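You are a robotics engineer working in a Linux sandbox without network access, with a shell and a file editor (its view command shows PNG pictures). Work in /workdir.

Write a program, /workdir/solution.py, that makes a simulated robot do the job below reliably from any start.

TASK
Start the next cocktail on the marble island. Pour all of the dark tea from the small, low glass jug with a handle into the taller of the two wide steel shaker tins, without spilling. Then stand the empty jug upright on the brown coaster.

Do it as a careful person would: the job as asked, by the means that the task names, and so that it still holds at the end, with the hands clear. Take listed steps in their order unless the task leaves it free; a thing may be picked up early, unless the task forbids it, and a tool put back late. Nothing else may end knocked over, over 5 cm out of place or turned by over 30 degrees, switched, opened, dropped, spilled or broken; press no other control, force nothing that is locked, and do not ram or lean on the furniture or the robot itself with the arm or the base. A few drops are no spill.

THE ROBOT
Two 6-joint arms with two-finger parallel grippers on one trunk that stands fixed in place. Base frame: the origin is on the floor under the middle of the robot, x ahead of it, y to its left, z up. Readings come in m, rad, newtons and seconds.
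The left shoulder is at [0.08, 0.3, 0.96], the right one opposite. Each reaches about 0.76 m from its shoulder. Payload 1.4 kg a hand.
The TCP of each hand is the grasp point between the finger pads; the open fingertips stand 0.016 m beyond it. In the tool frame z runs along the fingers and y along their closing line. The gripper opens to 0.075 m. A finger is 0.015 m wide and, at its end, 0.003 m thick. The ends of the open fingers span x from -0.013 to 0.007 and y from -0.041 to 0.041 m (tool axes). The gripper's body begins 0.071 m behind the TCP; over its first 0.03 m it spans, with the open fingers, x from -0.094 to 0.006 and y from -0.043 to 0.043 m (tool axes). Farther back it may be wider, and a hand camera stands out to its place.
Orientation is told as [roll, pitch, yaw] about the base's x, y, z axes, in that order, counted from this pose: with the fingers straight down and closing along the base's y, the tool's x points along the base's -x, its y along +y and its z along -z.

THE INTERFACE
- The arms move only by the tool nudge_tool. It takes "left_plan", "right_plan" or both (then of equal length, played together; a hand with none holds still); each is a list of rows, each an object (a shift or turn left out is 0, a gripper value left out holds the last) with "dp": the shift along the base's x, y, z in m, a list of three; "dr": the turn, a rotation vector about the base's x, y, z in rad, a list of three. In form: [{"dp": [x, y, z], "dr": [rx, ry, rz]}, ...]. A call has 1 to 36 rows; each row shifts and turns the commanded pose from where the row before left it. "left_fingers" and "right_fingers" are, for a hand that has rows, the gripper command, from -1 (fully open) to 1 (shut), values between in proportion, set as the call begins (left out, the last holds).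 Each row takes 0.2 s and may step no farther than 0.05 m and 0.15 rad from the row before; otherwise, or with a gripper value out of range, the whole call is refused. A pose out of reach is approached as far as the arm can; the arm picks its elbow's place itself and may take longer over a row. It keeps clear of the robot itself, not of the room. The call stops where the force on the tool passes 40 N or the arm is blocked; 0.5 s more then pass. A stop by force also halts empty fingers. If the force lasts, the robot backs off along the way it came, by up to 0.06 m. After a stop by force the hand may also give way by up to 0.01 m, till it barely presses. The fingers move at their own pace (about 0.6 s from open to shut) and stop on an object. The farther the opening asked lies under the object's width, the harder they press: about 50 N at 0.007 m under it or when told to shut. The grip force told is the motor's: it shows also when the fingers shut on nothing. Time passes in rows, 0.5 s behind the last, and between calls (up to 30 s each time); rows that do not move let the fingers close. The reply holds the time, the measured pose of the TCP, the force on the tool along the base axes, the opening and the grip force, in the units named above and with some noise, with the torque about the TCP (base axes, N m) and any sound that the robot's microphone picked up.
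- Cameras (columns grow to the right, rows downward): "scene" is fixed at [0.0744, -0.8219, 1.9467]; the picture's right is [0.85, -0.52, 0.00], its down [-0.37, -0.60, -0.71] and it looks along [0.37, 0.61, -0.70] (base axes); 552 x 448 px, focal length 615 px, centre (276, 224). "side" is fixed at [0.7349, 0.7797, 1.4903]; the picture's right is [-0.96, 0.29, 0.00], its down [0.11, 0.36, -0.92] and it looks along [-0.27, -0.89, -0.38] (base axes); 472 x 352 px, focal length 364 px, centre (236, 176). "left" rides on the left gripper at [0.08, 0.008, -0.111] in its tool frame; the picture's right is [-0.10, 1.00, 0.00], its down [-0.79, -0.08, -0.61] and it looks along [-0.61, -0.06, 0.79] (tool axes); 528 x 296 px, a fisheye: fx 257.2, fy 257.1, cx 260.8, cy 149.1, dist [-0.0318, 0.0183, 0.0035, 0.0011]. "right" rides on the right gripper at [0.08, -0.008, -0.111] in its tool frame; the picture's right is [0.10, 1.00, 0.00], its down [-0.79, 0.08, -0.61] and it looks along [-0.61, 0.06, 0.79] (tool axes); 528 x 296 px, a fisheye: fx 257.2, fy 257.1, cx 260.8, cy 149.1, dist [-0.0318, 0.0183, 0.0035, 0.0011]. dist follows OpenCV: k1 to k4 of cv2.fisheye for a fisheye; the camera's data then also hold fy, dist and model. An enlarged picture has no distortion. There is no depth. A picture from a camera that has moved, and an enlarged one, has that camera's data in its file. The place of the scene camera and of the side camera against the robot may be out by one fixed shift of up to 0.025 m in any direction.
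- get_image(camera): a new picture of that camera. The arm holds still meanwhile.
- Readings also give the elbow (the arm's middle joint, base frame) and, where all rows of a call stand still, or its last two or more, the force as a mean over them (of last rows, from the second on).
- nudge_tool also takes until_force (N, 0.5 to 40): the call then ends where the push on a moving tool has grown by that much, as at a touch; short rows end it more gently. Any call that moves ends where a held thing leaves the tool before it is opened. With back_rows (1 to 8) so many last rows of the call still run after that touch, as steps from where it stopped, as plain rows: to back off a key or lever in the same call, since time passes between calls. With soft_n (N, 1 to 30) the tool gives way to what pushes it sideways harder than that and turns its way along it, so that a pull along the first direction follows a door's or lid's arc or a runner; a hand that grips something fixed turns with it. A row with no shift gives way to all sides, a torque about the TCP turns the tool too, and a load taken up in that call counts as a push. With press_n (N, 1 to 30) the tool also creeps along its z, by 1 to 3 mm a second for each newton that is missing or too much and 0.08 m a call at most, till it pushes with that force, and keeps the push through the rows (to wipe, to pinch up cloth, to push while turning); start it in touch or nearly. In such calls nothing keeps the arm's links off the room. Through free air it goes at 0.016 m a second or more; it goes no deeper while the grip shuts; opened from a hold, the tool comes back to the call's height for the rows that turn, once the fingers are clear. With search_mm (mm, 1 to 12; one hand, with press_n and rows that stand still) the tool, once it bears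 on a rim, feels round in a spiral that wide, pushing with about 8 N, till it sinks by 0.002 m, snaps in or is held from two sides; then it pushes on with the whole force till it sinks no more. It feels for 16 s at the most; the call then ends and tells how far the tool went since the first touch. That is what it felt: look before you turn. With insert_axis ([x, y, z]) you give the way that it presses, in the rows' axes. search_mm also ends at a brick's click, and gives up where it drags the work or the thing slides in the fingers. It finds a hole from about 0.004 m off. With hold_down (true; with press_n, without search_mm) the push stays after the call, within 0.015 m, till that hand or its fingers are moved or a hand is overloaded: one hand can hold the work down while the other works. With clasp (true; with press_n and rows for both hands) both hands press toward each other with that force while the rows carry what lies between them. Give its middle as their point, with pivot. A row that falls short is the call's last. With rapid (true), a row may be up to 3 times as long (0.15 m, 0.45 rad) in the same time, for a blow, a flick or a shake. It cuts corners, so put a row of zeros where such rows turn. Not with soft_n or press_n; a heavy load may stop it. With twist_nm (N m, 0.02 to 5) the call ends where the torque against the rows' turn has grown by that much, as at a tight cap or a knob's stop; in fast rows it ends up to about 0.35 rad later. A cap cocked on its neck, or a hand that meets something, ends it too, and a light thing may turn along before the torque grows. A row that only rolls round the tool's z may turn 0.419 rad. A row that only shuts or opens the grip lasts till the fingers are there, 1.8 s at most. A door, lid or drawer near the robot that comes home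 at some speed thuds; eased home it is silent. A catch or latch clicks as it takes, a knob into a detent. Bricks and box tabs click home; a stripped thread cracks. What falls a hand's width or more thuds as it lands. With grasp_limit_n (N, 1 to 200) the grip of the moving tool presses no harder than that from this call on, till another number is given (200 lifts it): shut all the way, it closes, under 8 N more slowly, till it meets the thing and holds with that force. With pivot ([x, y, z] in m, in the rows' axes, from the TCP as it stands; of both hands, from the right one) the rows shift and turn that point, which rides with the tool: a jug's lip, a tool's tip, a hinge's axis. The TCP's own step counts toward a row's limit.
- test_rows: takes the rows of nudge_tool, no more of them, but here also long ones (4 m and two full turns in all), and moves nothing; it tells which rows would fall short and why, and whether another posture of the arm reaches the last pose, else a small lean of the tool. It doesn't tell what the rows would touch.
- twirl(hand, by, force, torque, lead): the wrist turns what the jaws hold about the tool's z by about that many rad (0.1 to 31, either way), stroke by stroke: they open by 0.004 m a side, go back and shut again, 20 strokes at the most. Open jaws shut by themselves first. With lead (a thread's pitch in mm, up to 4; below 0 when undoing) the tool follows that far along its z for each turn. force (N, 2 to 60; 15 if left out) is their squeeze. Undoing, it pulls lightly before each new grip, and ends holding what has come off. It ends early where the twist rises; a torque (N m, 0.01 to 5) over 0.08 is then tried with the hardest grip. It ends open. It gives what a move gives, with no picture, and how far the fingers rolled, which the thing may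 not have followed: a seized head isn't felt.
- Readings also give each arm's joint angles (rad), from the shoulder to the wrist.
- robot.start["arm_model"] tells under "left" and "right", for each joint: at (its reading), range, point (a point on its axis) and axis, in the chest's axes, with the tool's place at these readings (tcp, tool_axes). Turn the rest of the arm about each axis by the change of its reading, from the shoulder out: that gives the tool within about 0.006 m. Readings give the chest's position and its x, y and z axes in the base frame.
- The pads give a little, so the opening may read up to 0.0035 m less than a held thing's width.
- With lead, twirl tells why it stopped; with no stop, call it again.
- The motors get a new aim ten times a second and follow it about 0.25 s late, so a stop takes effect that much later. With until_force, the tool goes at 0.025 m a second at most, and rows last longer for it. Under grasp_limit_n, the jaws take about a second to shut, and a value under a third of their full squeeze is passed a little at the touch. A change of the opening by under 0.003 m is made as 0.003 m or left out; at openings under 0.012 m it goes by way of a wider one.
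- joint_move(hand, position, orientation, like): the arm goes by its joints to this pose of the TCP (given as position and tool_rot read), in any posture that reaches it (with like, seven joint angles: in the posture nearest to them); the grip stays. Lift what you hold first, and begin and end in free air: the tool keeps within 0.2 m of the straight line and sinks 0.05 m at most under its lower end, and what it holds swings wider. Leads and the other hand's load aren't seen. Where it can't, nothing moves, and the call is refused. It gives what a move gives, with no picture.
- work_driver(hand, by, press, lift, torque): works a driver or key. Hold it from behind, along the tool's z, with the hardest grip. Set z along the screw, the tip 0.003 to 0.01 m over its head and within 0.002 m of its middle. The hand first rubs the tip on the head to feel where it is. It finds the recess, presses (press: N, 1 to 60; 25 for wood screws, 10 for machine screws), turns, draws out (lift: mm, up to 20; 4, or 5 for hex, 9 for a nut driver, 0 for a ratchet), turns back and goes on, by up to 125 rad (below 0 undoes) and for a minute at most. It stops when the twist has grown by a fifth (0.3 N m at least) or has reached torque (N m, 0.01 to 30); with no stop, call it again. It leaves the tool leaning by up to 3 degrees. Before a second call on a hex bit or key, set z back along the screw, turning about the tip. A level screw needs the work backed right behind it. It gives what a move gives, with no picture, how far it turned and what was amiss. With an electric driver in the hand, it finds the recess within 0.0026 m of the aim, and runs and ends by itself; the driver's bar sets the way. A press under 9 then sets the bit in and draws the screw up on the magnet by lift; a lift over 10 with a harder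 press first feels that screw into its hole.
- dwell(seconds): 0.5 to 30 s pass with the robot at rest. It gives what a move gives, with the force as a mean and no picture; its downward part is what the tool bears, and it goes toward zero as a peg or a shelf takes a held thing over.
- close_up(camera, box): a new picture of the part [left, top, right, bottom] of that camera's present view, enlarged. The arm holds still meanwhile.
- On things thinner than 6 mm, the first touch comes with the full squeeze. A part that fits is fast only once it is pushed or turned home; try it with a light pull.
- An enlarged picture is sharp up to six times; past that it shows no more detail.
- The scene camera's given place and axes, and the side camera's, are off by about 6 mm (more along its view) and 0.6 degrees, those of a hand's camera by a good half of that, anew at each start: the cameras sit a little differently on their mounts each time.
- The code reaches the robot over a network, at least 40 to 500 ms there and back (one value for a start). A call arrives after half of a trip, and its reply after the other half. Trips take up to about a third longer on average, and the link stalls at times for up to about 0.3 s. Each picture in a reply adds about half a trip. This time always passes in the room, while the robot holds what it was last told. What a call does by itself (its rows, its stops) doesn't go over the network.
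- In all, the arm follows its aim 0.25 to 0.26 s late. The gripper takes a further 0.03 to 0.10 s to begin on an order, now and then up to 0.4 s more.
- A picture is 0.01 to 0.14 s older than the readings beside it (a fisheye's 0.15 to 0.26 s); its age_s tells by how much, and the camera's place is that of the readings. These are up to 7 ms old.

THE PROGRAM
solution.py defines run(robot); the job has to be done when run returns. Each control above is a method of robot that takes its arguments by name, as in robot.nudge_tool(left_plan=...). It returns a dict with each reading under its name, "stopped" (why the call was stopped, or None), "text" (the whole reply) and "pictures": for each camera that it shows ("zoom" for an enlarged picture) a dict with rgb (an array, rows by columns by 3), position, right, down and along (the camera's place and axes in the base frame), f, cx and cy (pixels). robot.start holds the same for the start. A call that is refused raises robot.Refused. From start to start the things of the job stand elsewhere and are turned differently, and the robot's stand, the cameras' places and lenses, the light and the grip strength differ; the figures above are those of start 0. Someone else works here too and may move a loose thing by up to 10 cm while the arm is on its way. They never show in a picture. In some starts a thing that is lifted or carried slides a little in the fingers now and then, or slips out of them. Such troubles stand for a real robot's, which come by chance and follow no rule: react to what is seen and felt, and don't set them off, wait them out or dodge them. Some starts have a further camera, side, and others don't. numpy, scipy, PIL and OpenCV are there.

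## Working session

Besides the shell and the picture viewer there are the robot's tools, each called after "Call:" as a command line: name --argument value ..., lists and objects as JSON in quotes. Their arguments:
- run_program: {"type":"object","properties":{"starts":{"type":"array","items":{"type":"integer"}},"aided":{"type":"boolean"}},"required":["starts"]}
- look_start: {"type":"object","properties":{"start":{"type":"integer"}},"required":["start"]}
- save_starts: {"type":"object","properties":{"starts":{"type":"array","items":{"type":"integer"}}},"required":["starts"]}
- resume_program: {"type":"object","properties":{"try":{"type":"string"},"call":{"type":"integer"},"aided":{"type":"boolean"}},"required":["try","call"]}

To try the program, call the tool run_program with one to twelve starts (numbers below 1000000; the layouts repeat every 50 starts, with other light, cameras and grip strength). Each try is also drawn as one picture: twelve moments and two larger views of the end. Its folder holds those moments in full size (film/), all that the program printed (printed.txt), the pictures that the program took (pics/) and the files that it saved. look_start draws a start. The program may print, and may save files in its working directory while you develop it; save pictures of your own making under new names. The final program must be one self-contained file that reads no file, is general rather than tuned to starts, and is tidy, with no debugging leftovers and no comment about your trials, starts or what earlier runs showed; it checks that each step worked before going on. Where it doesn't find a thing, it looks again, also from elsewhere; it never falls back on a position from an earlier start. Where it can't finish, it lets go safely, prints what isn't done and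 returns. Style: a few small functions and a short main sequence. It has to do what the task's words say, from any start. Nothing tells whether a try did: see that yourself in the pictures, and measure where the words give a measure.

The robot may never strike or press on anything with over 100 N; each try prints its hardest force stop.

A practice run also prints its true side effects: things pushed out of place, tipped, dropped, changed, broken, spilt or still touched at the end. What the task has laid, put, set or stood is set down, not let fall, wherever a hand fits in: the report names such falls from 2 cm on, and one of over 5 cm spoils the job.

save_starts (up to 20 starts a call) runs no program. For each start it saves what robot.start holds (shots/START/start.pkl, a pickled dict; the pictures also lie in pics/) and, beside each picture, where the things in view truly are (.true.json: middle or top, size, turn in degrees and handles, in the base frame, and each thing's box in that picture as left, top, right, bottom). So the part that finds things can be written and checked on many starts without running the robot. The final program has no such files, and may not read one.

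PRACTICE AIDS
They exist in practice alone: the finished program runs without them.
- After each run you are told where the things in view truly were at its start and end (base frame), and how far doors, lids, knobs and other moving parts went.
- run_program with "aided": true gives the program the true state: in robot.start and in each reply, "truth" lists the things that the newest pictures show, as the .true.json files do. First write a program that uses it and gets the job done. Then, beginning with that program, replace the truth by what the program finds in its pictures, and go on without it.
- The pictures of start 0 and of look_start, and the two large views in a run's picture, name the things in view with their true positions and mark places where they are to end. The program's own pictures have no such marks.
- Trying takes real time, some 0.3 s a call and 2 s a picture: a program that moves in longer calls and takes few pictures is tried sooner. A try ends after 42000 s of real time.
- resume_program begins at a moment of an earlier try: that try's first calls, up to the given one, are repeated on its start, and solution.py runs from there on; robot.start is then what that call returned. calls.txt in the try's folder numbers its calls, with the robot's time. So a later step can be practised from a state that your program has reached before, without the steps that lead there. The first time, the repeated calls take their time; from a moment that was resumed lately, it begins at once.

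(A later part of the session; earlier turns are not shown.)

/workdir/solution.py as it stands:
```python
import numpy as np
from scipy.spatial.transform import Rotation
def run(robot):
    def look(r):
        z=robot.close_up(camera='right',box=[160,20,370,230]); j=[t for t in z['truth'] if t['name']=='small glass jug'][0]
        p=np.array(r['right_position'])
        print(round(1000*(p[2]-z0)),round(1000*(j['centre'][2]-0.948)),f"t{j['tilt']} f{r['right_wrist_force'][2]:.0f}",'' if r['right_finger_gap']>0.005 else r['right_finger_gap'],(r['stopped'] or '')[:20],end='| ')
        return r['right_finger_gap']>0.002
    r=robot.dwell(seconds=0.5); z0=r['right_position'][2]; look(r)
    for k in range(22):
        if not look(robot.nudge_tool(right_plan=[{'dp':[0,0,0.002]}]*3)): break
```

Call:
resume_program --try "021_start7" --call 61 --aided true

```text
start 7: the program ran to its end; ended at 125 s after 34 calls; force stops 0; side effects: spilled 6 ml or g; something was spilt; picture: runs/027_start7/film.png
truly, at the start (base frame, m): small glass jug middle [0.59, 0.043, 0.948], turned -90.0 degrees; large shaker tin middle [0.572, -0.222, 1.003], turned -126.0 degrees; coaster middle [0.545, 0.251, 0.918], turned -136.0 degrees; vodka bottle middle [0.68, 0.293, 1.067], turned 82.0 degrees; tall cocktail glass middle [0.65, -0.473, 0.994], turned 90.0 degrees; ice cube middle [0.635, -0.467, 1.054], turned 71.0 degrees; ice cube middle [0.665, -0.464, 1.055], turned -56.0 degrees; tall cocktail glass middle [0.646, -0.572, 0.994], turned 90.0 degrees; ice cube middle [0.636, -0.565, 1.055], turned 70.0 degrees; ice cube middle [0.661, -0.573, 1.057], turned -94.0 degrees; long bar spoon middle [0.807, 0.123, 0.921], turned -175.0 degrees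; wooden cork stopper middle [0.68, 0.293, 1.219], turned 82.0 degrees; steel jigger middle [0.814, 0.172, 0.976], turned 90.0 degrees; black napkin middle [0.778, 0.076, 0.917], its own corners [[0.871, 0.01, 0.916], [0.872, 0.016, 0.917], [0.864, 0.014, 0.918], [0.864, 0.016, 0.919]], 26% lying open
truly, at the end (base frame, m): small glass jug middle [0.547, 0.035, 0.948], turned 8.0 degrees; large shaker tin middle [0.572, -0.222, 1.003], turned -126.0 degrees; coaster middle [0.545, 0.251, 0.918], turned -136.0 degrees; black napkin middle [0.778, 0.076, 0.917], its own corners [[0.871, 0.01, 0.916], [0.872, 0.016, 0.917], [0.864, 0.014, 0.918], [0.864, 0.016, 0.919]], 26% lying open; small shaker tin middle [0.796, -0.037, 0.977], turned 90.0 degrees; long bar spoon middle [0.807, 0.123, 0.921], turned -175.0 degrees; wide glass lid middle [0.809, 0.066, 0.935], turned 90.0 degrees; vodka bottle middle [0.68, 0.293, 1.067], turned 82.0 degrees; steel jigger middle [0.814, 0.172, 0.976], turned 90.0 degrees; island barware drawer middle [0.748, -0.025, 0.763], slid to 0.0 (shut 0.0, open 0.4); wooden cork stopper middle [0.68, 0.293, 1.219], turned 82.0 degrees; sugar syrup cup middle [0.841, -0.194, 0.965], turned 90.0 degrees; blueberry middle [0.903, -0.041, 0.929], turned -41.0 degrees; blueberry middle [0.918, -0.005, 0.929], turned 53.0 degrees; blueberry middle [0.913, -0.051, 0.927], turned 85.0 degrees; blueberry middle [0.914, -0.064, 0.929], turned 9.0 degrees
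truly, parts that move: island barware drawer slides from 0 (shut) to 400 (open) mm: 0 at the start, 0 to 0 on the way, 0 at the end
0 3 t6 f-0  | 1 3 t5 f-1  | 2 3 t5 f-2  | 3 3 t4 f-1  | 3 3 t4 f-2  | 4 3 t4 f-5  | 6 3 t4 f-5  | 8 5 t5 f-5  | 14 10 t5 f-5  | 19 16 t5 f-5  | 24 20 t5 f-4  | 30 27 t5 f-6  | 37 33 t5 f-6  | 43 39 t5 f-5  | 49 45 t5 f-4  | 56 52 t5 f-6  | 77 0 t0 f-2 0.0 stopped in row 3 (ri|
```

Call:
resume_program --try "021_start0" --call 36 --aided true

```text
start 0: the program ran to its end; ended at 100 s after 44 calls; force stops 0; side effects: spilled 31 ml or g; spilled 6 ml, which were soaked up; something was spilt; picture: runs/028_start0/film.png
truly, at the start (base frame, m): small glass jug middle [0.638, -0.047, 0.948], turned 21.0 degrees; large shaker tin middle [0.662, -0.213, 1.003], turned -32.0 degrees; coaster middle [0.591, 0.174, 0.918], turned 6.0 degrees; vodka bottle middle [0.73, 0.243, 1.067], turned 82.0 degrees; tall cocktail glass middle [0.7, -0.523, 0.994], turned 90.0 degrees; ice cube middle [0.685, -0.517, 1.054], turned 71.0 degrees; ice cube middle [0.715, -0.514, 1.055], turned -56.0 degrees
truly, at the end (base frame, m): small glass jug middle [0.604, -0.073, 0.948], turned 38.0 degrees; large shaker tin middle [0.662, -0.213, 1.003], turned -32.0 degrees; coaster middle [0.591, 0.174, 0.918], turned 6.0 degrees; small shaker tin middle [0.846, -0.087, 0.977], turned 90.0 degrees; black napkin middle [0.828, 0.026, 0.917], its own corners [[0.921, -0.04, 0.916], [0.922, -0.034, 0.917], [0.914, -0.036, 0.918], [0.914, -0.034, 0.919]], 26% lying open; long bar spoon middle [0.857, 0.073, 0.921], turned -175.0 degrees; wide glass lid middle [0.859, 0.016, 0.935], turned 90.0 degrees; vodka bottle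 middle [0.73, 0.243, 1.067], turned 82.0 degrees; steel jigger middle [0.864, 0.122, 0.976], turned 90.0 degrees; sugar syrup cup middle [0.891, -0.244, 0.965], turned 90.0 degrees; island barware drawer middle [0.798, -0.075, 0.763], slid to 0.0 (shut 0.0, open 0.4); wooden cork stopper middle [0.73, 0.243, 1.219], turned 82.0 degrees; blueberry middle [0.952, -0.078, 0.932], turned 165.0 degrees; blueberry middle [0.953, -0.091, 0.929], turned -41.0 degrees; blueberry middle [0.968, -0.055, 0.929], turned 53.0 degrees; blueberry middle [0.964, -0.114, 0.929], turned 9.0 degrees
truly, parts that move: island barware drawer slides from 0 (shut) to 400 (open) mm: 0 at the start, 0 to 0 on the way, 0 at the end
0 1 t1 f2  | 0 1 t1 f-2  | 1 1 t1 f-2  | 3 2 t2 f-4  | 4 2 t3 f-4  | 6 3 t4 f-4  | 8 4 t4 f-4  | 13 9 t5 f-6  | 17 12 t5 f-6  | 21 17 t5 f-4  | 28 24 t5 f-6  | 35 31 t5 f-4  | 40 36 t5 f-6  | 48 44 t5 f-6  | 56 53 t5 f-7  | 64 61 t4 f-7  | 72 68 t4 f-6  | 79 76 t4 f-6  | 84 80 t5 f-6  | 91 87 t4 f-3  | 98 94 t4 f-6  | 119 1 t0 f-1 0.0 stopped in row 3 (ri|
```

```bash
cd /workdir; ls; cat mk.sh; wc -l src/*.py; cat src/a_geom.py
```

```text
aided_main.py
bench.py
brief.py
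collect_main.py
dev_head.py
dv.py
e1.py
e2.py
e3.py
exp1.py
exp2.py
feas.py
feas2.py
fit0.py
harness.py
kin.py
lay.py
mk.sh
mont.py
ov.py
pics
runs
shots
show.py
solution.py
src
src_v1
start0
survey_main.py
t1.py
t10.py
t11.py
t12.py
t13.py
t14.py
t15.py
t16.py
t17.py
t18.py
t19.py
t2.py
t20.py
t21.py
t22.py
t23.py
t24.py
t25.py
t26.py
t3.py
t4.py
t5.py
t6.py
t7.py
t8.py
t9.py
tplan.py
v
#!/bin/bash
cd /workdir; if [ "$1" = final ]; then cat src/[a-e]_*.py > solution.py; else cat src/[a-e]_*.py harness.py > solution.py; fi; python -c "import solution" && wc -l solution.py
  315 src/a_geom.py
  156 src/b_fit.py
  169 src/c_find.py
  112 src/d_hand.py
  218 src/e_job.py
  970 total
"""Pour the tea from the glass jug into the tall shaker tin, then stand the jug on the coaster.

The jug is wider than the gripper opens, so it is held by its handle and tipped sideways. If the
handle does not face the pouring hand, the jug is first turned on the counter. Poses are 4x4
matrices in the base frame; a thing's origin is the middle of its foot, and the jug's x axis points
from the handle to the spout.
"""
from contextlib import suppress
from itertools import product
from typing import Callable, NamedTuple

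import cv2
import numpy as np
from scipy.spatial.transform import Rotation

UP = np.array([0.0, 0.0, 1.0])
COUNTER_Z = 0.915
JUG_RIM, JUG_WALL, JUG_HEIGHT = 0.046, 0.041, 0.066
TIN_RIM, TIN_HEIGHT = 0.0465, 0.175
COASTER_RADIUS, COASTER_HEIGHT = 0.05, 0.006
SHOULDERS = {"left": np.array([0.06, 0.3, 0.96]), "right": np.array([0.06, -0.3, 0.96])}
CLEARANCE = 0.015
OPENING = 0.034


class Trouble(Exception):
    """A step did not work."""


# ---------------------------------------------------------------- poses

def frame(position=(0, 0, 0), rotvec=(0, 0, 0)):
    """Pose (or stack of poses) from a position and a rotation vector."""
    position, rotvec = np.broadcast_arrays(np.asarray(position, float), np.asarray(rotvec, float))
    stack = position.shape[:-1]
    pose = np.zeros(stack + (4, 4))
    pose[..., :3, :3] = Rotation.from_rotvec(rotvec.reshape(-1, 3).copy()).as_matrix().reshape(stack + (3, 3))
    pose[..., :3, 3], pose[..., 3, 3] = position, 1
    return pose


def level(angle):
    """Horizontal unit vector(s) at this angle from the x axis."""
    return np.stack([np.cos(angle), np.sin(angle), np.zeros_like(angle, float)], -1)


def upright(position, yaw=0.0):
    return frame(position, np.multiply.outer(yaw, UP))


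def tool(position, heading, tilt):
    """Hand pose with the fingers raised by tilt from straight down, towards the heading."""
    return upright(position, heading) @ frame(rotvec=(0, np.pi - tilt, 0))


def shifted(pose, by):
    return frame(by) @ pose


def apply(pose, points):
    return points @ pose[..., :3, :3].swapaxes(-1, -2) + pose[..., None, :3, 3]


def place_of(pose):
    return pose[..., :3, 3]


def angle_of(vector):
    return np.arctan2(vector[..., 1], vector[..., 0])


def yaw_of(pose):
    return angle_of(pose[..., :3, 0])


def wrap(angle):
    return (angle + np.pi) % (2 * np.pi) - np.pi


def apart(a, b):
    """Horizontal distance between two poses."""
    return np.linalg.norm((place_of(a) - place_of(b))[..., :2], axis=-1)


def bearing(hand, pose):
    """Direction in which the pose lies from this hand's shoulder."""
    return angle_of(place_of(pose) - hand.shoulder)


def stood_up(pose, point):
    """The pose made upright, with this point of it left in place."""
    turned = upright((0, 0, 0), yaw_of(pose))
    return shifted(turned, (apply(pose, point) - apply(turned, point))[0])


def drawn_back(pose, by, up=0.0):
    """The hand's pose moved back from where its fingers point, and up."""
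    return shifted(pose, up * UP - by * level(angle_of(pose[..., :3, 2])))


def drawn_in(hand, pose, by, up=0.0):
    """The pose moved towards this hand's shoulder, and up."""
    return shifted(pose, up * UP - by * level(bearing(hand, pose)))


def step_between(a, b):
    """Shift and turn (base axes) that lead from pose a to pose b."""
    turn = b[..., :3, :3] @ a[..., :3, :3].swapaxes(-1, -2)
    return place_of(b) - place_of(a), Rotation.from_matrix(turn).as_rotvec()


def along(waypoints, at):
    """Poses on the straight legs through the waypoints, at these fractional indices."""
    waypoints = np.asarray(waypoints)
    leg = np.minimum(np.asarray(at).astype(int), len(waypoints) - 2)
    shift, turn = step_between(waypoints[leg], waypoints[leg + 1])
    part = (at - leg)[:, None]
    poses = frame(rotvec=part * turn) @ waypoints[leg]
    poses[:, :3, 3] = place_of(waypoints[leg]) + part * shift
    return poses


# ---------------------------------------------------------------- reach and clearance

HAND_BALLS = np.array([
    [-0.003, 0, 0.0, 0.02], [-0.02, 0, -0.035, 0.035], [-0.02, 0, -0.075, 0.05], [-0.065, 0, -0.07, 0.05],
    [-0.044, 0, -0.125, 0.04], [-0.044, 0, -0.17, 0.05], [0.08, 0, -0.111, 0.018], [0.04, 0, -0.115, 0.012]])
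JUG_POINTS = np.concatenate([radius * level(np.linspace(0, 2 * np.pi, 16, endpoint=False)) + height * UP
                             for radius, height in ((JUG_WALL, 0), (JUG_WALL, 0.03), (JUG_RIM, JUG_HEIGHT))])


def arm_slack(hand, poses):
    """Reach to spare in m (0.1 m for each rad to a joint's end), and balls round the forearm."""
    upper, fore, link = 0.264, 0.2522, 0.0737
    wrist = place_of(poses) - 0.044 * poses[..., :3, 0] - 0.167 * poses[..., :3, 2] - hand.shoulder
    out = level(angle_of(wrist))
    across = np.cross(UP, out)
    fingers, camera_side = poses[..., :3, 2], poses[..., :3, 0]
    pitch = np.arctan2((fingers * out).sum(-1), fingers[..., 2]) % (2 * np.pi)
    sway = np.arcsin(np.clip((fingers * across).sum(-1), -1, 1))
    forward = (wrist * out).sum(-1) - 0.02 - link * np.sin(pitch)
    height = wrist[..., 2] - link * np.cos(pitch)
    span = np.hypot(forward, height)
    bend = np.arccos(np.clip((span ** 2 - upper ** 2 - fore ** 2) / (2 * upper * fore), -1, 1))
    lean = np.arctan2(forward, height) - np.arctan2(fore * np.sin(bend), upper + fore * np.cos(bend))
    unrolled = np.cos(pitch)[..., None] * out - np.sin(pitch)[..., None] * UP
    roll = np.arccos(np.clip((camera_side * unrolled).sum(-1), -1, 1))
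    joints = np.minimum.reduce([1.536 - abs(pitch - lean - bend - 0.24), 1.536 - abs(sway), 2.059 - roll, 2.8 - bend])
    slope = np.sin(lean + bend)[..., None] * out + np.cos(lean + bend)[..., None] * UP
    end = hand.shoulder + (0.02 + forward[..., None]) * out + height[..., None] * UP
    forearm = np.stack([end - back * slope for back in (0.0, 0.07, 0.14)], -2)
    return np.minimum(upper + fore - span, 0.1 * joints), forearm


def gap_to(posts, points, radii=0.0):
    """Least distance from balls to upright cylinders (x, y, radius, top)."""
    gap = np.full(points.shape[:-2], np.inf)
    for x, y, radius, top in posts:
        beside, above = np.hypot(points[..., 0] - x, points[..., 1] - y) - radius, points[..., 2] - top
        distance = np.hypot(np.maximum(beside, 0), np.maximum(above, 0)) + np.minimum(np.maximum(beside, above), 0)
        gap = np.minimum(gap, (distance - radii).min(-1))
    return gap


def margin(hand, poses, posts):
    """How safely the arm takes these poses, in m: below 0 it falls short or comes too near a post."""
    slack, forearm = arm_slack(hand, poses)
    gap = np.minimum(gap_to(posts, apply(poses, HAND_BALLS[:, :3]), HAND_BALLS[:, 3]), gap_to(posts, forearm, 0.04))
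    return np.minimum(slack - 0.004, gap - CLEARANCE)


def risk_of(margins):
    return np.exp(np.minimum(-margins / 0.008, 20))


def path_risk(hand, waypoints, posts):
    """The least margin on a path, for the arm and the jug if it is held, and how long the path runs tight."""
    poses = along(waypoints, np.linspace(0, len(waypoints) - 1, 12 * len(waypoints)))
    margins = margin(hand, poses[2:], posts)
    if hand.grip is not None:
        margins = np.minimum(margins, gap_to(posts, apply(poses[2:] @ np.linalg.inv(hand.grip), JUG_POINTS)) - 0.008)
    lengths = np.linalg.norm(np.diff(place_of(poses[1:]), axis=0), axis=1)
    return margins.min(), lengths @ (np.maximum(0.025 - margins, 0) + 0.003) ** 2


# ---------------------------------------------------------------- grips: the hand's pose in the jug's frame

GRIP_TILT = np.radians(52)
HANDLE_GRIP = tool((-0.062, 0, 0.029), 0.0, GRIP_TILT)
WALL_GRIPS = [upright((0, 0, 0), angle) @ frame((0.043, -0.006 * side, 0.059), (0, 0.12, 0))
              @ tool((0, 0, 0), side * np.pi / 2, np.radians(60))
              for angle in np.radians(np.r_[-135:-34:10, 35:136:10]) for side in (1, -1)]


def levelled(grip):
    """The grip as it is once the jug has swung back upright about the pinch."""
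    return tool(place_of(grip), angle_of(grip[:3, 2]), GRIP_TILT)


def droop(grip):
    """How far the jug's foot hangs down for having swung about the pinch."""
    return -apply(levelled(grip) @ np.linalg.inv(grip), JUG_POINTS)[:, 2].min()


def has_slid(grip):
    """Whether the handle no longer lies well between the fingers."""
    shift, turn = step_between(HANDLE_GRIP, grip)
    return np.linalg.norm(shift) > 0.012 or np.linalg.norm(turn) > 0.35


def way_in(hand, jugs, grip):
    """The hand's poses for taking the jug: looking at it, just clear of it, and gripping it."""
    at = jugs @ grip
    far, near = ((0.05, 0.05), (0.03, 0.012)) if grip is HANDLE_GRIP else ((0.075, 0.045), (0.02, 0.035))
    return np.array([drawn_in(hand, drawn_back(at, *far), 0.025), drawn_back(at, *near), at])


def hold_margin(hand, jugs, grip, posts):
    return margin(hand, way_in(hand, jugs, grip), posts).min(0)


# ---------------------------------------------------------------- plans

NOSE_UP = np.array([0.0, -0.21, 0.0])    # carried like this, the jug goes farther than when it is level
TURNS = np.radians(np.arange(0, 360, 7.5))
POUR_TILTS = np.radians(np.arange(0, 121, 10.0))
LIP_HEIGHTS = np.array([0.108, 0.105, 0.097, 0.086, 0.074, 0.061, 0.047, 0.035, 0.025, 0.02, 0.019, 0.021, 0.025])
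LIP_LEADS = np.array([0.0, 0.005, 0.009, 0.011, 0.011, 0.01, 0.008, 0.004, 0.0, 0.0, 0.0, 0.0, 0.0])


def pour_poses(hand, tin, headings, swings, short):
    """Jug poses that tip it to its right with the lip over the tin's middle.

    The heading and the lip's place on the rim (its swing towards the spout) each run from a first
    to a last value; short draws the lip towards the arm till the tea begins to flow. At first the
    lip leads the middle, so that drops which run down the jug's side fall into the tin too.
    """
    part = np.linspace(0, 1, len(POUR_TILTS))
    heading = headings[0] + part * (headings[1] - headings[0])
    lip_angle = swings[0] + part * (swings[1] - swings[0]) - np.pi / 2
    outward = level(heading + lip_angle)
    pulled = np.interp(POUR_TILTS, np.radians([0, 20, 40]), [0.045 + short, short, 0])
    lip = (place_of(tin) + np.outer(TIN_HEIGHT + LIP_HEIGHTS, UP) + LIP_LEADS[:, None] * outward
           - np.outer(pulled, level(bearing(hand, tin))))
    tipped = frame(lip, POUR_TILTS[:, None] * np.cross(UP, outward))
    raised = frame(rotvec=np.outer(np.interp(POUR_TILTS, np.radians([10, 50]), [1, 0]), NOSE_UP))
    return tipped @ upright((0, 0, 0), heading) @ raised @ frame(-JUG_RIM * level(lip_angle) - JUG_HEIGHT * UP)


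def plan_pour(hand, tin, posts):
    """The jug's poses for the pour that leaves the arm most to spare, and their margin."""
    headings = bearing(hand, tin) + np.radians([-45, -30, -20, -10, 0, 15])
    options = list(product(product(headings, headings), product(np.radians([-50, -35, -20]), np.radians([-20, -10, 0])),
                           (0.0, 0.015, 0.03)))
    jugs = np.array([pour_poses(hand, tin, *option) for option in options])
    margins = margin(hand, jugs @ hand.grip, posts)
    strain = np.array([15 * short + 0.3 * abs(h[1] - h[0]) - 0.2 * s[0] for h, s, short in options])
    best = np.argmin(risk_of(margins).sum(-1) + strain)
    return jugs[best], margins[best].min()


def beside(hand, tin):
    """The jug's pose a little above the tin and to its left, from where the hand sees the tin's mouth."""
    radial = bearing(hand, tin)
    place = place_of(tin) + (TIN_HEIGHT + 0.04) * UP - 0.07 * level(radial) + 0.09 * level(radial + np.pi / 2)
    return upright(place, radial) @ frame(rotvec=NOSE_UP)


def overhead(hand, pose):
    """The jug's pose over this place, higher than the tin and within the arm's reach."""
    reach = min(np.linalg.norm((place_of(pose) - hand.shoulder)[:2]), 0.56)
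    place = hand.shoulder + reach * level(bearing(hand, pose))
    return upright([*place[:2], COUNTER_Z + TIN_HEIGHT + 0.04], bearing(hand, pose)) @ frame(rotvec=NOSE_UP)


def free_poses(jug, tin, coaster):
    """The jug's own pose, and others near it in the strip between tin and coaster."""
    x, y, z = place_of(jug)
    nearest = min(x, place_of(coaster)[0] + 0.03)
    spots = upright([(u, y + v, z) for u in np.linspace(nearest, x, 3) for v in np.arange(-0.09, 0.091, 0.03)])
    free = (apart(spots, tin) > 0.15) & (apart(spots, coaster) > 0.115)
    between = (place_of(spots)[:, 1] > place_of(tin)[1]) & (place_of(spots)[:, 1] < place_of(coaster)[1])
    places = [place_of(jug), *place_of(spots[free & between])]
    return upright(np.repeat(places, len(TURNS), 0), np.tile(yaw_of(jug) + TURNS, len(places)))


def plan_move(jugs, hands, taker, posts, holder=None):
    """The next step on the safest way from the first of these poses to the taker holding the handle.

    Gives a hand (the holder, if one has the handle now), its grip, and the pose to move the jug
    to, which is None if the taker can take it as it stands.
    """
    holds = list(product(hands, [HANDLE_GRIP] + WALL_GRIPS))
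    row = {hand: k for k, (hand, grip) in enumerate(holds) if grip is HANDLE_GRIP}
    risk = np.array([risk_of(hold_margin(hand, jugs, grip, posts)) + 0.05 * (grip is not HANDLE_GRIP) for hand, grip in holds])
    to_come = risk[row[taker]]
    for _ in range(4):
        roughly = sum(np.roll(to_come.reshape(-1, len(TURNS)), by, 1) for by in range(-2, 3)).ravel() / 5
        to_come = np.minimum(to_come, (0.15 + risk + (risk + roughly).min(1, keepdims=True)).min(0))
    onward = risk + roughly + 0.3 * apart(jugs, jugs[0]) + 0.005 * abs(wrap(yaw_of(jugs) - yaw_of(jugs[0])))
    total = 0.15 + risk[:, 0] + onward.min(1)
    if holder is None and risk[row[taker], 0] <= total.min():
        return taker, HANDLE_GRIP, None
    best = np.argmin(total) if holder is None else row[holder]
    return *holds[best], jugs[np.argmin(onward[best])]


def plan_landing(hand, coaster, posts):
    """The jug's pose on the coaster that this arm reaches best, and its margin."""
    radial = bearing(hand, coaster)
    turn, short = np.array(list(product(np.radians(np.arange(-40, 41, 5.0)), (-0.002, 0.003)))).T
    jugs = upright(place_of(coaster) + COASTER_HEIGHT * UP - np.outer(short, level(radial)), radial + turn)
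    margins = hold_margin(hand, jugs, HANDLE_GRIP, posts)
    best = np.argmax(np.minimum(margins, 0.02) - 0.5 * short - 0.002 * abs(turn))
    return jugs[best], margins[best]
```

```bash
cd /workdir; cat src/b_fit.py src/c_find.py
```

```text
# ---------------------------------------------------------------- fitting outlines to pictures

def project(picture, points):
    """Columns and rows at which points appear."""
    relative = (points - picture["position"]) @ np.array([picture["right"], picture["down"], picture["along"]]).T
    x, y, z = np.moveaxis(relative, -1, 0)
    if "dist" in picture:
        radius = np.hypot(x, y) + 1e-9
        angle = np.arctan2(radius, z)
        scale = angle * np.polyval([*picture["dist"][::-1], 1], angle ** 2) / radius
    else:
        scale = 1 / np.maximum(z, 1e-3)
    return (picture["cx"] - 0.5 + picture["f"] * x * scale,
            picture["cy"] - 0.5 + picture.get("fy", picture["f"]) * y * scale)


def pixels_per_metre(picture, point):
    return picture["f"] / np.linalg.norm(point - picture["position"])


def sample(image, columns, rows):
    return cv2.remap(image, columns.astype(np.float32), rows.astype(np.float32), cv2.INTER_LINEAR)


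def blurred(image, sigma):
    return cv2.GaussianBlur(image, (0, 0), sigma)


def edge_field(rgb):
    """Direction of sharp edges and thin lines as a doubled-angle vector, however faint, and their strength."""
    image = blurred(rgb.astype(np.float32), 0.6)
    image -= blurred(image, 1.7)
    dx, dy = cv2.Sobel(image, -1, 1, 0, scale=1 / 8), cv2.Sobel(image, -1, 0, 1, scale=1 / 8)
    xx, yy, xy = (dx * dx).sum(-1), (dy * dy).sum(-1), (dx * dy).sum(-1)
    energy = xx + yy
    grain = np.median(energy[::3, ::3]) + 0.1
    weight = 1 / (energy + 0.6 * blurred(energy, 2.0) + 1.5 * grain)
    strength = -1.5 / (1 + np.sqrt(energy / grain) / 5)
    return np.dstack([(yy - xx) * weight, -2 * xy * weight, strength - strength.mean()])


def curve(points):
    """Points along a line, each with the line's direction."""
    direction = np.gradient(points, axis=0)
    return np.hstack([points, direction / np.linalg.norm(direction, axis=1, keepdims=True)])


def ring(radii, heights, angles):
    return curve(np.reshape(radii, (-1, 1)) * level(angles) + np.outer(heights, UP))


def flanks(radii, heights, eye, grow):
    """The two silhouette lines of a turned body with this profile."""
    z = np.linspace(heights[0], heights[-1], 24)
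    radius = np.interp(z, heights, radii) + grow
    opening = np.arccos(np.clip((radius + np.gradient(radius, z) * (eye[2] - z)) / np.hypot(*eye[:2]), -1, 1))
    return np.vstack([ring(radius, z, angle_of(eye) + side * opening) for side in (1, -1)])


def glass_outline(eye, grow):
    """The jug's rim, flanks and rounded foot as seen from the eye, swollen by grow."""
    above = np.copysign(1, eye[2])
    front = np.linspace(-1.5, 1.5, 48) + np.arccos(above)
    under = np.arctan2(above * (np.cos(front) * np.hypot(*eye[:2]) - 0.04), abs(eye[2]))
    corner = max(0.003 + grow, 0.0)
    return np.vstack([ring(0.0455 + grow, 0.0655, np.linspace(0, 2 * np.pi, 72)),
                      ring(0.0374 + corner * np.cos(under), 0.003 - corner * np.sin(under), angle_of(eye) + front),
                      flanks((0.0406, 0.0412, 0.042, 0.0432, 0.0453), (0.005, 0.016, 0.04, 0.052, 0.061), eye, grow)])


def handle_outline(eye, grow):
    """The two sides of the handle's loop, and the spout."""
    sweep = np.linspace(-1.75, 1.9, 30)
    loop = curve(np.outer(np.cos(sweep), (-0.0182, 0, 0)) + np.outer(np.sin(sweep), (-0.0033, 0, 0.0204))
                 + (-0.0502, 0, 0.0344))
    across = np.cross(loop[:, 3:], eye - loop[:, :3])
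    across = np.pad((0.0035 + grow) * across / np.linalg.norm(across, axis=1, keepdims=True), ((0, 0), (0, 3)))
    angles = np.linspace(-0.3, 0.3, 21)
    return np.vstack([loop + across, loop - across, ring(0.0546 + grow - 0.024 * abs(angles), 0.0653, angles)])


def tin_outline(eye, grow):
    angles = np.linspace(0, 2 * np.pi, 96)
    return np.vstack([ring(0.046 + grow, TIN_HEIGHT + 0.5 * grow * np.cos(angles), angle_of(-eye) + angles),
                      flanks((0.0384, 0.0435, 0.045, 0.0462), (0.06, 0.12, 0.14, 0.17), eye, grow)])


def coaster_outline(eye, grow):
    front = angle_of(eye) + np.linspace(-1.5, 1.5, 36)
    return np.vstack([ring(COASTER_RADIUS + grow, -0.7 * grow, front),
                      ring(COASTER_RADIUS + grow, COASTER_HEIGHT + 0.7 * grow, front + np.pi)])


def lines_of(outlines, picture, pose, gap):
    """Points, directions and weights of a thing's outlines: edges belong on them, and not a gap outside."""
    eye = (picture["position"] - place_of(pose)) @ pose[:3, :3]
    return np.vstack([np.pad(outline(eye, grow), ((0, 0), (0, 1)), constant_values=weight)
                      for outline in outlines for grow, weight in ((-gap, 0.3), (0.0, 1.0), (gap, -0.9))])


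def agreement(picture, field, lines, poses):
    """How well the lines at each pose lie on the picture's edges: about 0 by chance."""
    u, v = project(picture, apply(poses, lines[:, :3]))
    ends = project(picture, apply(poses[0], np.stack([lines[:, :3], lines[:, :3] + 0.001 * lines[:, 3:6]])))
    du, dv = np.diff(ends, axis=1)[:, 0]
    length = np.hypot(du, dv) + 1e-6
    wanted = np.stack([(du * du - dv * dv) / length, 2 * du * dv / length, length], 1)[:, :field.shape[2]] * lines[:, 6:]
    return sample(field, u, v).reshape(len(poses), -1) @ wanted.ravel() / (length.max() * (lines[:, 6] == 1).sum())


def fit(picture, outlines, guess, spread, pivot):
    """The pose near the guess whose outlines fit the picture best, and their agreement.

    spread gives the expected errors along and about the thing's own axes, turns about the pivot.
    """
    def poses_at(offsets):
        steps = offsets * spread
        return guess @ frame(pivot + steps[:, :3], steps[:, 3:]) @ frame(np.negative(pivot))

    random = np.random.default_rng(0)
    directions = picture["edges"][..., :2].copy()
    scale = pixels_per_metre(picture, place_of(guess) + pivot[2] * UP)
    offsets = np.vstack([np.zeros(6), random.normal(size=(8000, 6))])
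    for sigma in np.geomspace(np.clip(0.15 * max(spread[:3]) * scale, 1.5, 6.0), 1.0, 6):
        field = blurred(directions, sigma)
        lines = lines_of(outlines, picture, poses_at(offsets[:1])[0], max(0.002, 1.5 * sigma / scale))
        for _ in range(4):
            score = agreement(picture, field, lines, poses_at(offsets))
            order = np.argsort(0.004 * (offsets ** 2).sum(1) / sigma - score)[:80]
            best, quality = offsets[order], score[order[0]]
            parents, a, b = best[random.integers(len(best), size=(3, 600))]
            children = parents + random.uniform(0, 0.8, (600, 1)) * (a - b) + 0.01 * sigma * random.normal(size=(600, 6))
            offsets = np.vstack([best, children])
    return poses_at(best[:1])[0], quality


def turned_to_fit(picture, jug):
    """The jug turned about its axis to where handle and spout show."""
    field = blurred(picture["edges"], 1.6)
    body = lines_of([glass_outline], picture, jug, 0.003)
    width = round(0.0018 * pixels_per_metre(picture, place_of(jug)))
    for u, v in zip(*project(picture, apply(jug, body[body[:, 6] > 0, :3]))):
        cv2.circle(field, (round(u), round(v)), width, (0, 0, 0), -1)
    poses = jug @ upright((0, 0, 0), np.radians(np.arange(0, 360, 3.0)))
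    votes = [agreement(picture, field, lines_of([handle_outline], picture, pose, 0.003), pose[None])[0] for pose in poses]
    return poses[np.argmax(votes)]


def shows_tea(picture, jug):
    """Whether the bottom of the jug is clearly bluer than the rest of the picture."""
    rgb = picture["rgb"].astype(np.float32) + 8
    tint = np.log(rgb[..., 2] / rgb[..., 1])
    points = 0.03 * level(np.radians(np.r_[-130:-59:5, 60:131:5])) + 0.008 * UP
    return np.median(sample(tint, *project(picture, apply(jug[None], points)))) > np.median(tint) + 0.1


# ---------------------------------------------------------------- finding the things

class Kind(NamedTuple):
    """What a thing looks like."""
    name: str
    outline: Callable
    middle: float       # height of the point that cameras aim at
    disc: tuple         # radius and height of its telling colour from above, and how much the disc's edge tells
    colour: Callable    # that colour's strength, from log red, green and blue against the marble
    sure: float         # agreement from which a fit counts in a search
    likely: float       # and where the thing is known to be


JUG = Kind("jug", glass_outline, 0.033, (0.039, 0.03, 1), lambda r, g, b: 2.5 * (b - r), 0.1, 0.095)
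TIN = Kind("tall tin", tin_outline, TIN_HEIGHT, (TIN_RIM, TIN_HEIGHT, 3), lambda r, g, b: 0.4 * g - b - 0.15, 0.23, 0.11)
COASTER = Kind("coaster", coaster_outline, COASTER_HEIGHT, (COASTER_RADIUS, COASTER_HEIGHT, 3),
               lambda r, g, b: 2 * (r - b) - 0.3, 0.17, 0.15)

# Expected errors of a guess: along and about the thing's axes, in m and rad.
WIDE = np.array([0.05, 0.05, 0.02, 0.02, 0.02, 0.05])
FIXED = np.array([0.02, 0.02, 0.02, 0.005, 0.005, 0.05])
FAR = np.array([0.025, 0.025, 0.025, 0.04, 0.04, 0.05])
NEAR = np.array([0.013, 0.013, 0.013, 0.04, 0.04, 0.05])
FINE = np.array([0.005, 0.005, 0.005, 0.03, 0.03, 0.05])
HELD = np.array([0.004, 0.003, 0.008, 0.03, 0.12, 0.04])


def likely_places(picture, kind):
    """Where on the counter the picture shows a disc of the thing's colour and size, best first."""
    step, (radius, height, edge_weight) = 0.002, kind.disc
    x, y = np.meshgrid(np.arange(0.33, 0.93, step), np.arange(-0.55, 0.55, step), indexing="ij")
    grid = np.dstack([x, y, np.full_like(x, COUNTER_Z)])
    view = sample(picture["rgb"].astype(np.float32), *project(picture, grid + height * UP))
    light = view.sum(-1)
    marble = np.median(view[light >= 0.6 * np.percentile(light, 90)], 0)
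    cue = np.clip(kind.colour(*np.moveaxis(np.log((view + 8) / (marble + 8)), -1, 0)), 0, 1) * (light > 0)
    dv, du = np.mgrid[-34:35, -34:35]
    out, doubled = np.hypot(du, dv) * step / radius, 2 * np.arctan2(dv, du)
    disc, rim, around = (zone / zone.sum() for zone in (out < 0.9, abs(out - 1) < 0.03, (out > 1.1) & (out < 1.35)))
    edges = blurred(edge_field(view), 1.0)
    roundness = -cv2.filter2D(edges[..., 0], -1, np.cos(doubled) * rim) - cv2.filter2D(edges[..., 1], -1, np.sin(doubled) * rim)
    colour = cv2.filter2D(cue, -1, disc)
    score = colour - 0.3 * cv2.filter2D(cue, -1, around) + edge_weight * roundness
    score -= 1.5 * np.maximum(np.hypot(x - 0.5, y) - 0.25, 0)
    peaks = (score == cv2.dilate(score, np.ones((31, 31)))) & (colour > 0.3) & (x > 0.4) & (x < 0.82) & (abs(y) < 0.47)
    return [upright(place) for place in grid[peaks][np.argsort(-score[peaks])[:4]]]


def on_counter(pose, camera, is_fixed):
    """The pose put on the counter by what the camera knows least: a fixed one the range, a hand's its pitch."""
    ray, drop = place_of(pose) - camera["position"], camera["position"][2] - COUNTER_Z
    scale = drop / -ray[2] if is_fixed else np.sqrt(max(ray @ ray - drop ** 2, 0) / (ray[:2] @ ray[:2]))
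    return upright([*(camera["position"] + scale * ray)[:2], COUNTER_Z], yaw_of(pose))


class Sight:
    """Where the things stand. The fixed cameras set the frame; a hand's camera fits that hand into it."""

    def __init__(self, robot, hands):
        self.robot, self.hands = robot, {hand.name: hand for hand in hands}
        self.fixed = [camera for camera in ("scene", "side") if camera in robot.start["pictures"]]
        self.at = {}
        self.picture = None     # the newest enlarged picture

    def posts(self, *kinds):
        sizes = {TIN: (TIN_RIM, TIN_HEIGHT), JUG: (JUG_RIM, JUG_HEIGHT)}
        return [(*self.at[kind][:2, 3], sizes[kind][0], self.at[kind][2, 3] + sizes[kind][1])
                for kind in kinds if kind in self.at]

    def placed(self, camera, picture):
        """The picture with a hand camera's place corrected as the hand's is."""
        offset = self.hands[camera].offset if camera in self.hands else 0
        return {**picture, "position": np.add(picture["position"], offset)}

    def enlarge(self, camera, pose, height, radius):
        """Take an enlarged picture of a ball this high over the pose; False if that is out of view."""
        view = self.robot.start["pictures"][camera]
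        if camera in self.hands:
            pose = self.hands[camera].first_pose @ np.linalg.inv(self.hands[camera].pose) @ pose
        point = apply(pose, height * UP)[0]
        centre, size = np.array(project(view, point)), np.array(view["rgb"].shape[1::-1])
        if (centre < 0).any() or (centre > size).any():
            return False
        half = radius * pixels_per_metre(view, point)
        box = [int(edge) for edge in (*np.clip(centre - half, 0, size - 20), *np.clip(centre + half, 20, size))]
        self.picture = self.placed(camera, self.robot.close_up(camera=camera, box=box)["pictures"]["zoom"])
        self.picture["edges"] = edge_field(self.picture["rgb"])
        return True

    def measure(self, camera, kind, guess, spread, scan_yaw=False):
        """The thing's pose near the guess as this camera sees it, and the fit's agreement: 0 if it isn't there."""
        if not self.enlarge(camera, guess, kind.middle, 0.06 + 2 * spread[0]):
            return guess, 0.0
        if camera in self.fixed and kind is not TIN and TIN in self.at:
            mouth = place_of(self.at[TIN]) + ring(1.05 * TIN_RIM, TIN_HEIGHT, np.linspace(0, 6, 24))[:, :3]
            cv2.fillConvexPoly(self.picture["edges"], np.stack(project(self.picture, mouth), 1).astype(np.int32), (0, 0, 0))
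        middle = kind.middle * UP
        pose, quality = fit(self.picture, [kind.outline], guess, spread, middle)
        if kind is JUG:
            turned = turned_to_fit(self.picture, pose) if scan_yaw else pose @ frame(rotvec=wrap(yaw_of(guess) - yaw_of(pose)) * UP)
            pose, quality = fit(self.picture, [glass_outline, handle_outline], turned, np.minimum(spread, FINE), middle)
        is_near = apart(stood_up(pose, middle), guess) < 2.4 * spread[0]
        return pose, quality if is_near and quality > kind.likely else 0.0

    def guesses(self, picture, kind, spread):
        """Where to look for the thing: by its colour, and at and around its last place if it has one."""
        places = likely_places(picture, kind)
        if kind not in self.at:
            return [(place, spread) for place in places]
        last = self.at[kind]
        return [(last, spread), *((place, spread) for place in places if 0.02 < apart(place, last) < 0.15), (last, WIDE)]

    def search(self, kind, cameras):
        """Find the thing with one of these cameras; whether that worked."""
        for camera in cameras:
            is_fixed = camera in self.fixed
            picture = self.placed(camera, self.robot.get_image(camera=camera)["pictures"][camera])
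            best, found = kind.sure, None
            for guess, spread in self.guesses(picture, kind, FIXED if is_fixed else FAR):
                if best > 1.3 * kind.sure or spread is WIDE and (found is not None or kind is not JUG):
                    break
                pose, quality = self.measure(camera, kind, guess, spread, scan_yaw=True)
                if kind in self.at:
                    quality *= 1.25 if apart(pose, self.at[kind]) < 0.012 else 1.0
                if quality > best and abs(pose[2, 3] - COUNTER_Z) < 0.05:
                    best, found = quality, pose
            if found is not None:
                self.at[kind] = on_counter(found, picture, True) if is_fixed else stood_up(found, kind.middle * UP)
                return True
        return False

    def align(self, hand):
        """Correct the hand's place roughly, by a thing that it sees from afar and a fixed camera sees too."""
        for kind in (JUG, COASTER):
            if self.search(kind, self.fixed):
                pose, quality = self.measure(hand.name, kind, self.at[kind], FAR)
                if quality:
                    seen = 0.6 * place_of(pose) + 0.4 * place_of(on_counter(pose, self.picture, False))
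                    return hand.relocate(place_of(self.at[kind]) - seen)

    def track(self, hand, kind, spread, point):
        """Whether the hand sees the thing about where it is known to be; if so, that point of it corrects the hand's place."""
        hand.wait()
        pose, quality = self.measure(hand.name, kind, self.at[kind], spread)
        if quality:
            hand.relocate(place_of(self.at[kind]) - place_of(stood_up(pose, point)))
            self.at[kind] = upright(place_of(self.at[kind]), yaw_of(pose))
        return quality > 0

    def confirm(self, hand, kind, point):
        """Track the thing, looking for it anew if it is not in its place. Reflections can pass for the tin, so it always is."""
        if kind is TIN:
            self.search(TIN, self.fixed)
        return (self.track(hand, kind, NEAR, point)
                or self.search(kind, self.fixed + [hand.name]) and self.track(hand, kind, FAR, point))

    def check_grip(self, hand):
        """Measure how the jug now lies in the fingers of the resting hand, and return its pose."""
        jug, pinch = hand.pose @ np.linalg.inv(hand.grip), place_of(hand.grip)
        if self.enlarge(hand.name, jug, JUG.middle, 0.08):
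            (kept, kept_quality), (swung, swung_quality) = (
                fit(self.picture, [glass_outline, handle_outline], jug @ frame(pinch, (0, swing, 0)) @ frame(-pinch), HELD, pinch)
                for swing in (0.0, 0.35))
            if max(kept_quality, swung_quality) > JUG.likely:
                jug = swung if swung_quality > kept_quality + 0.005 else kept
                hand.grip = np.linalg.inv(jug) @ hand.pose
        return jug
```

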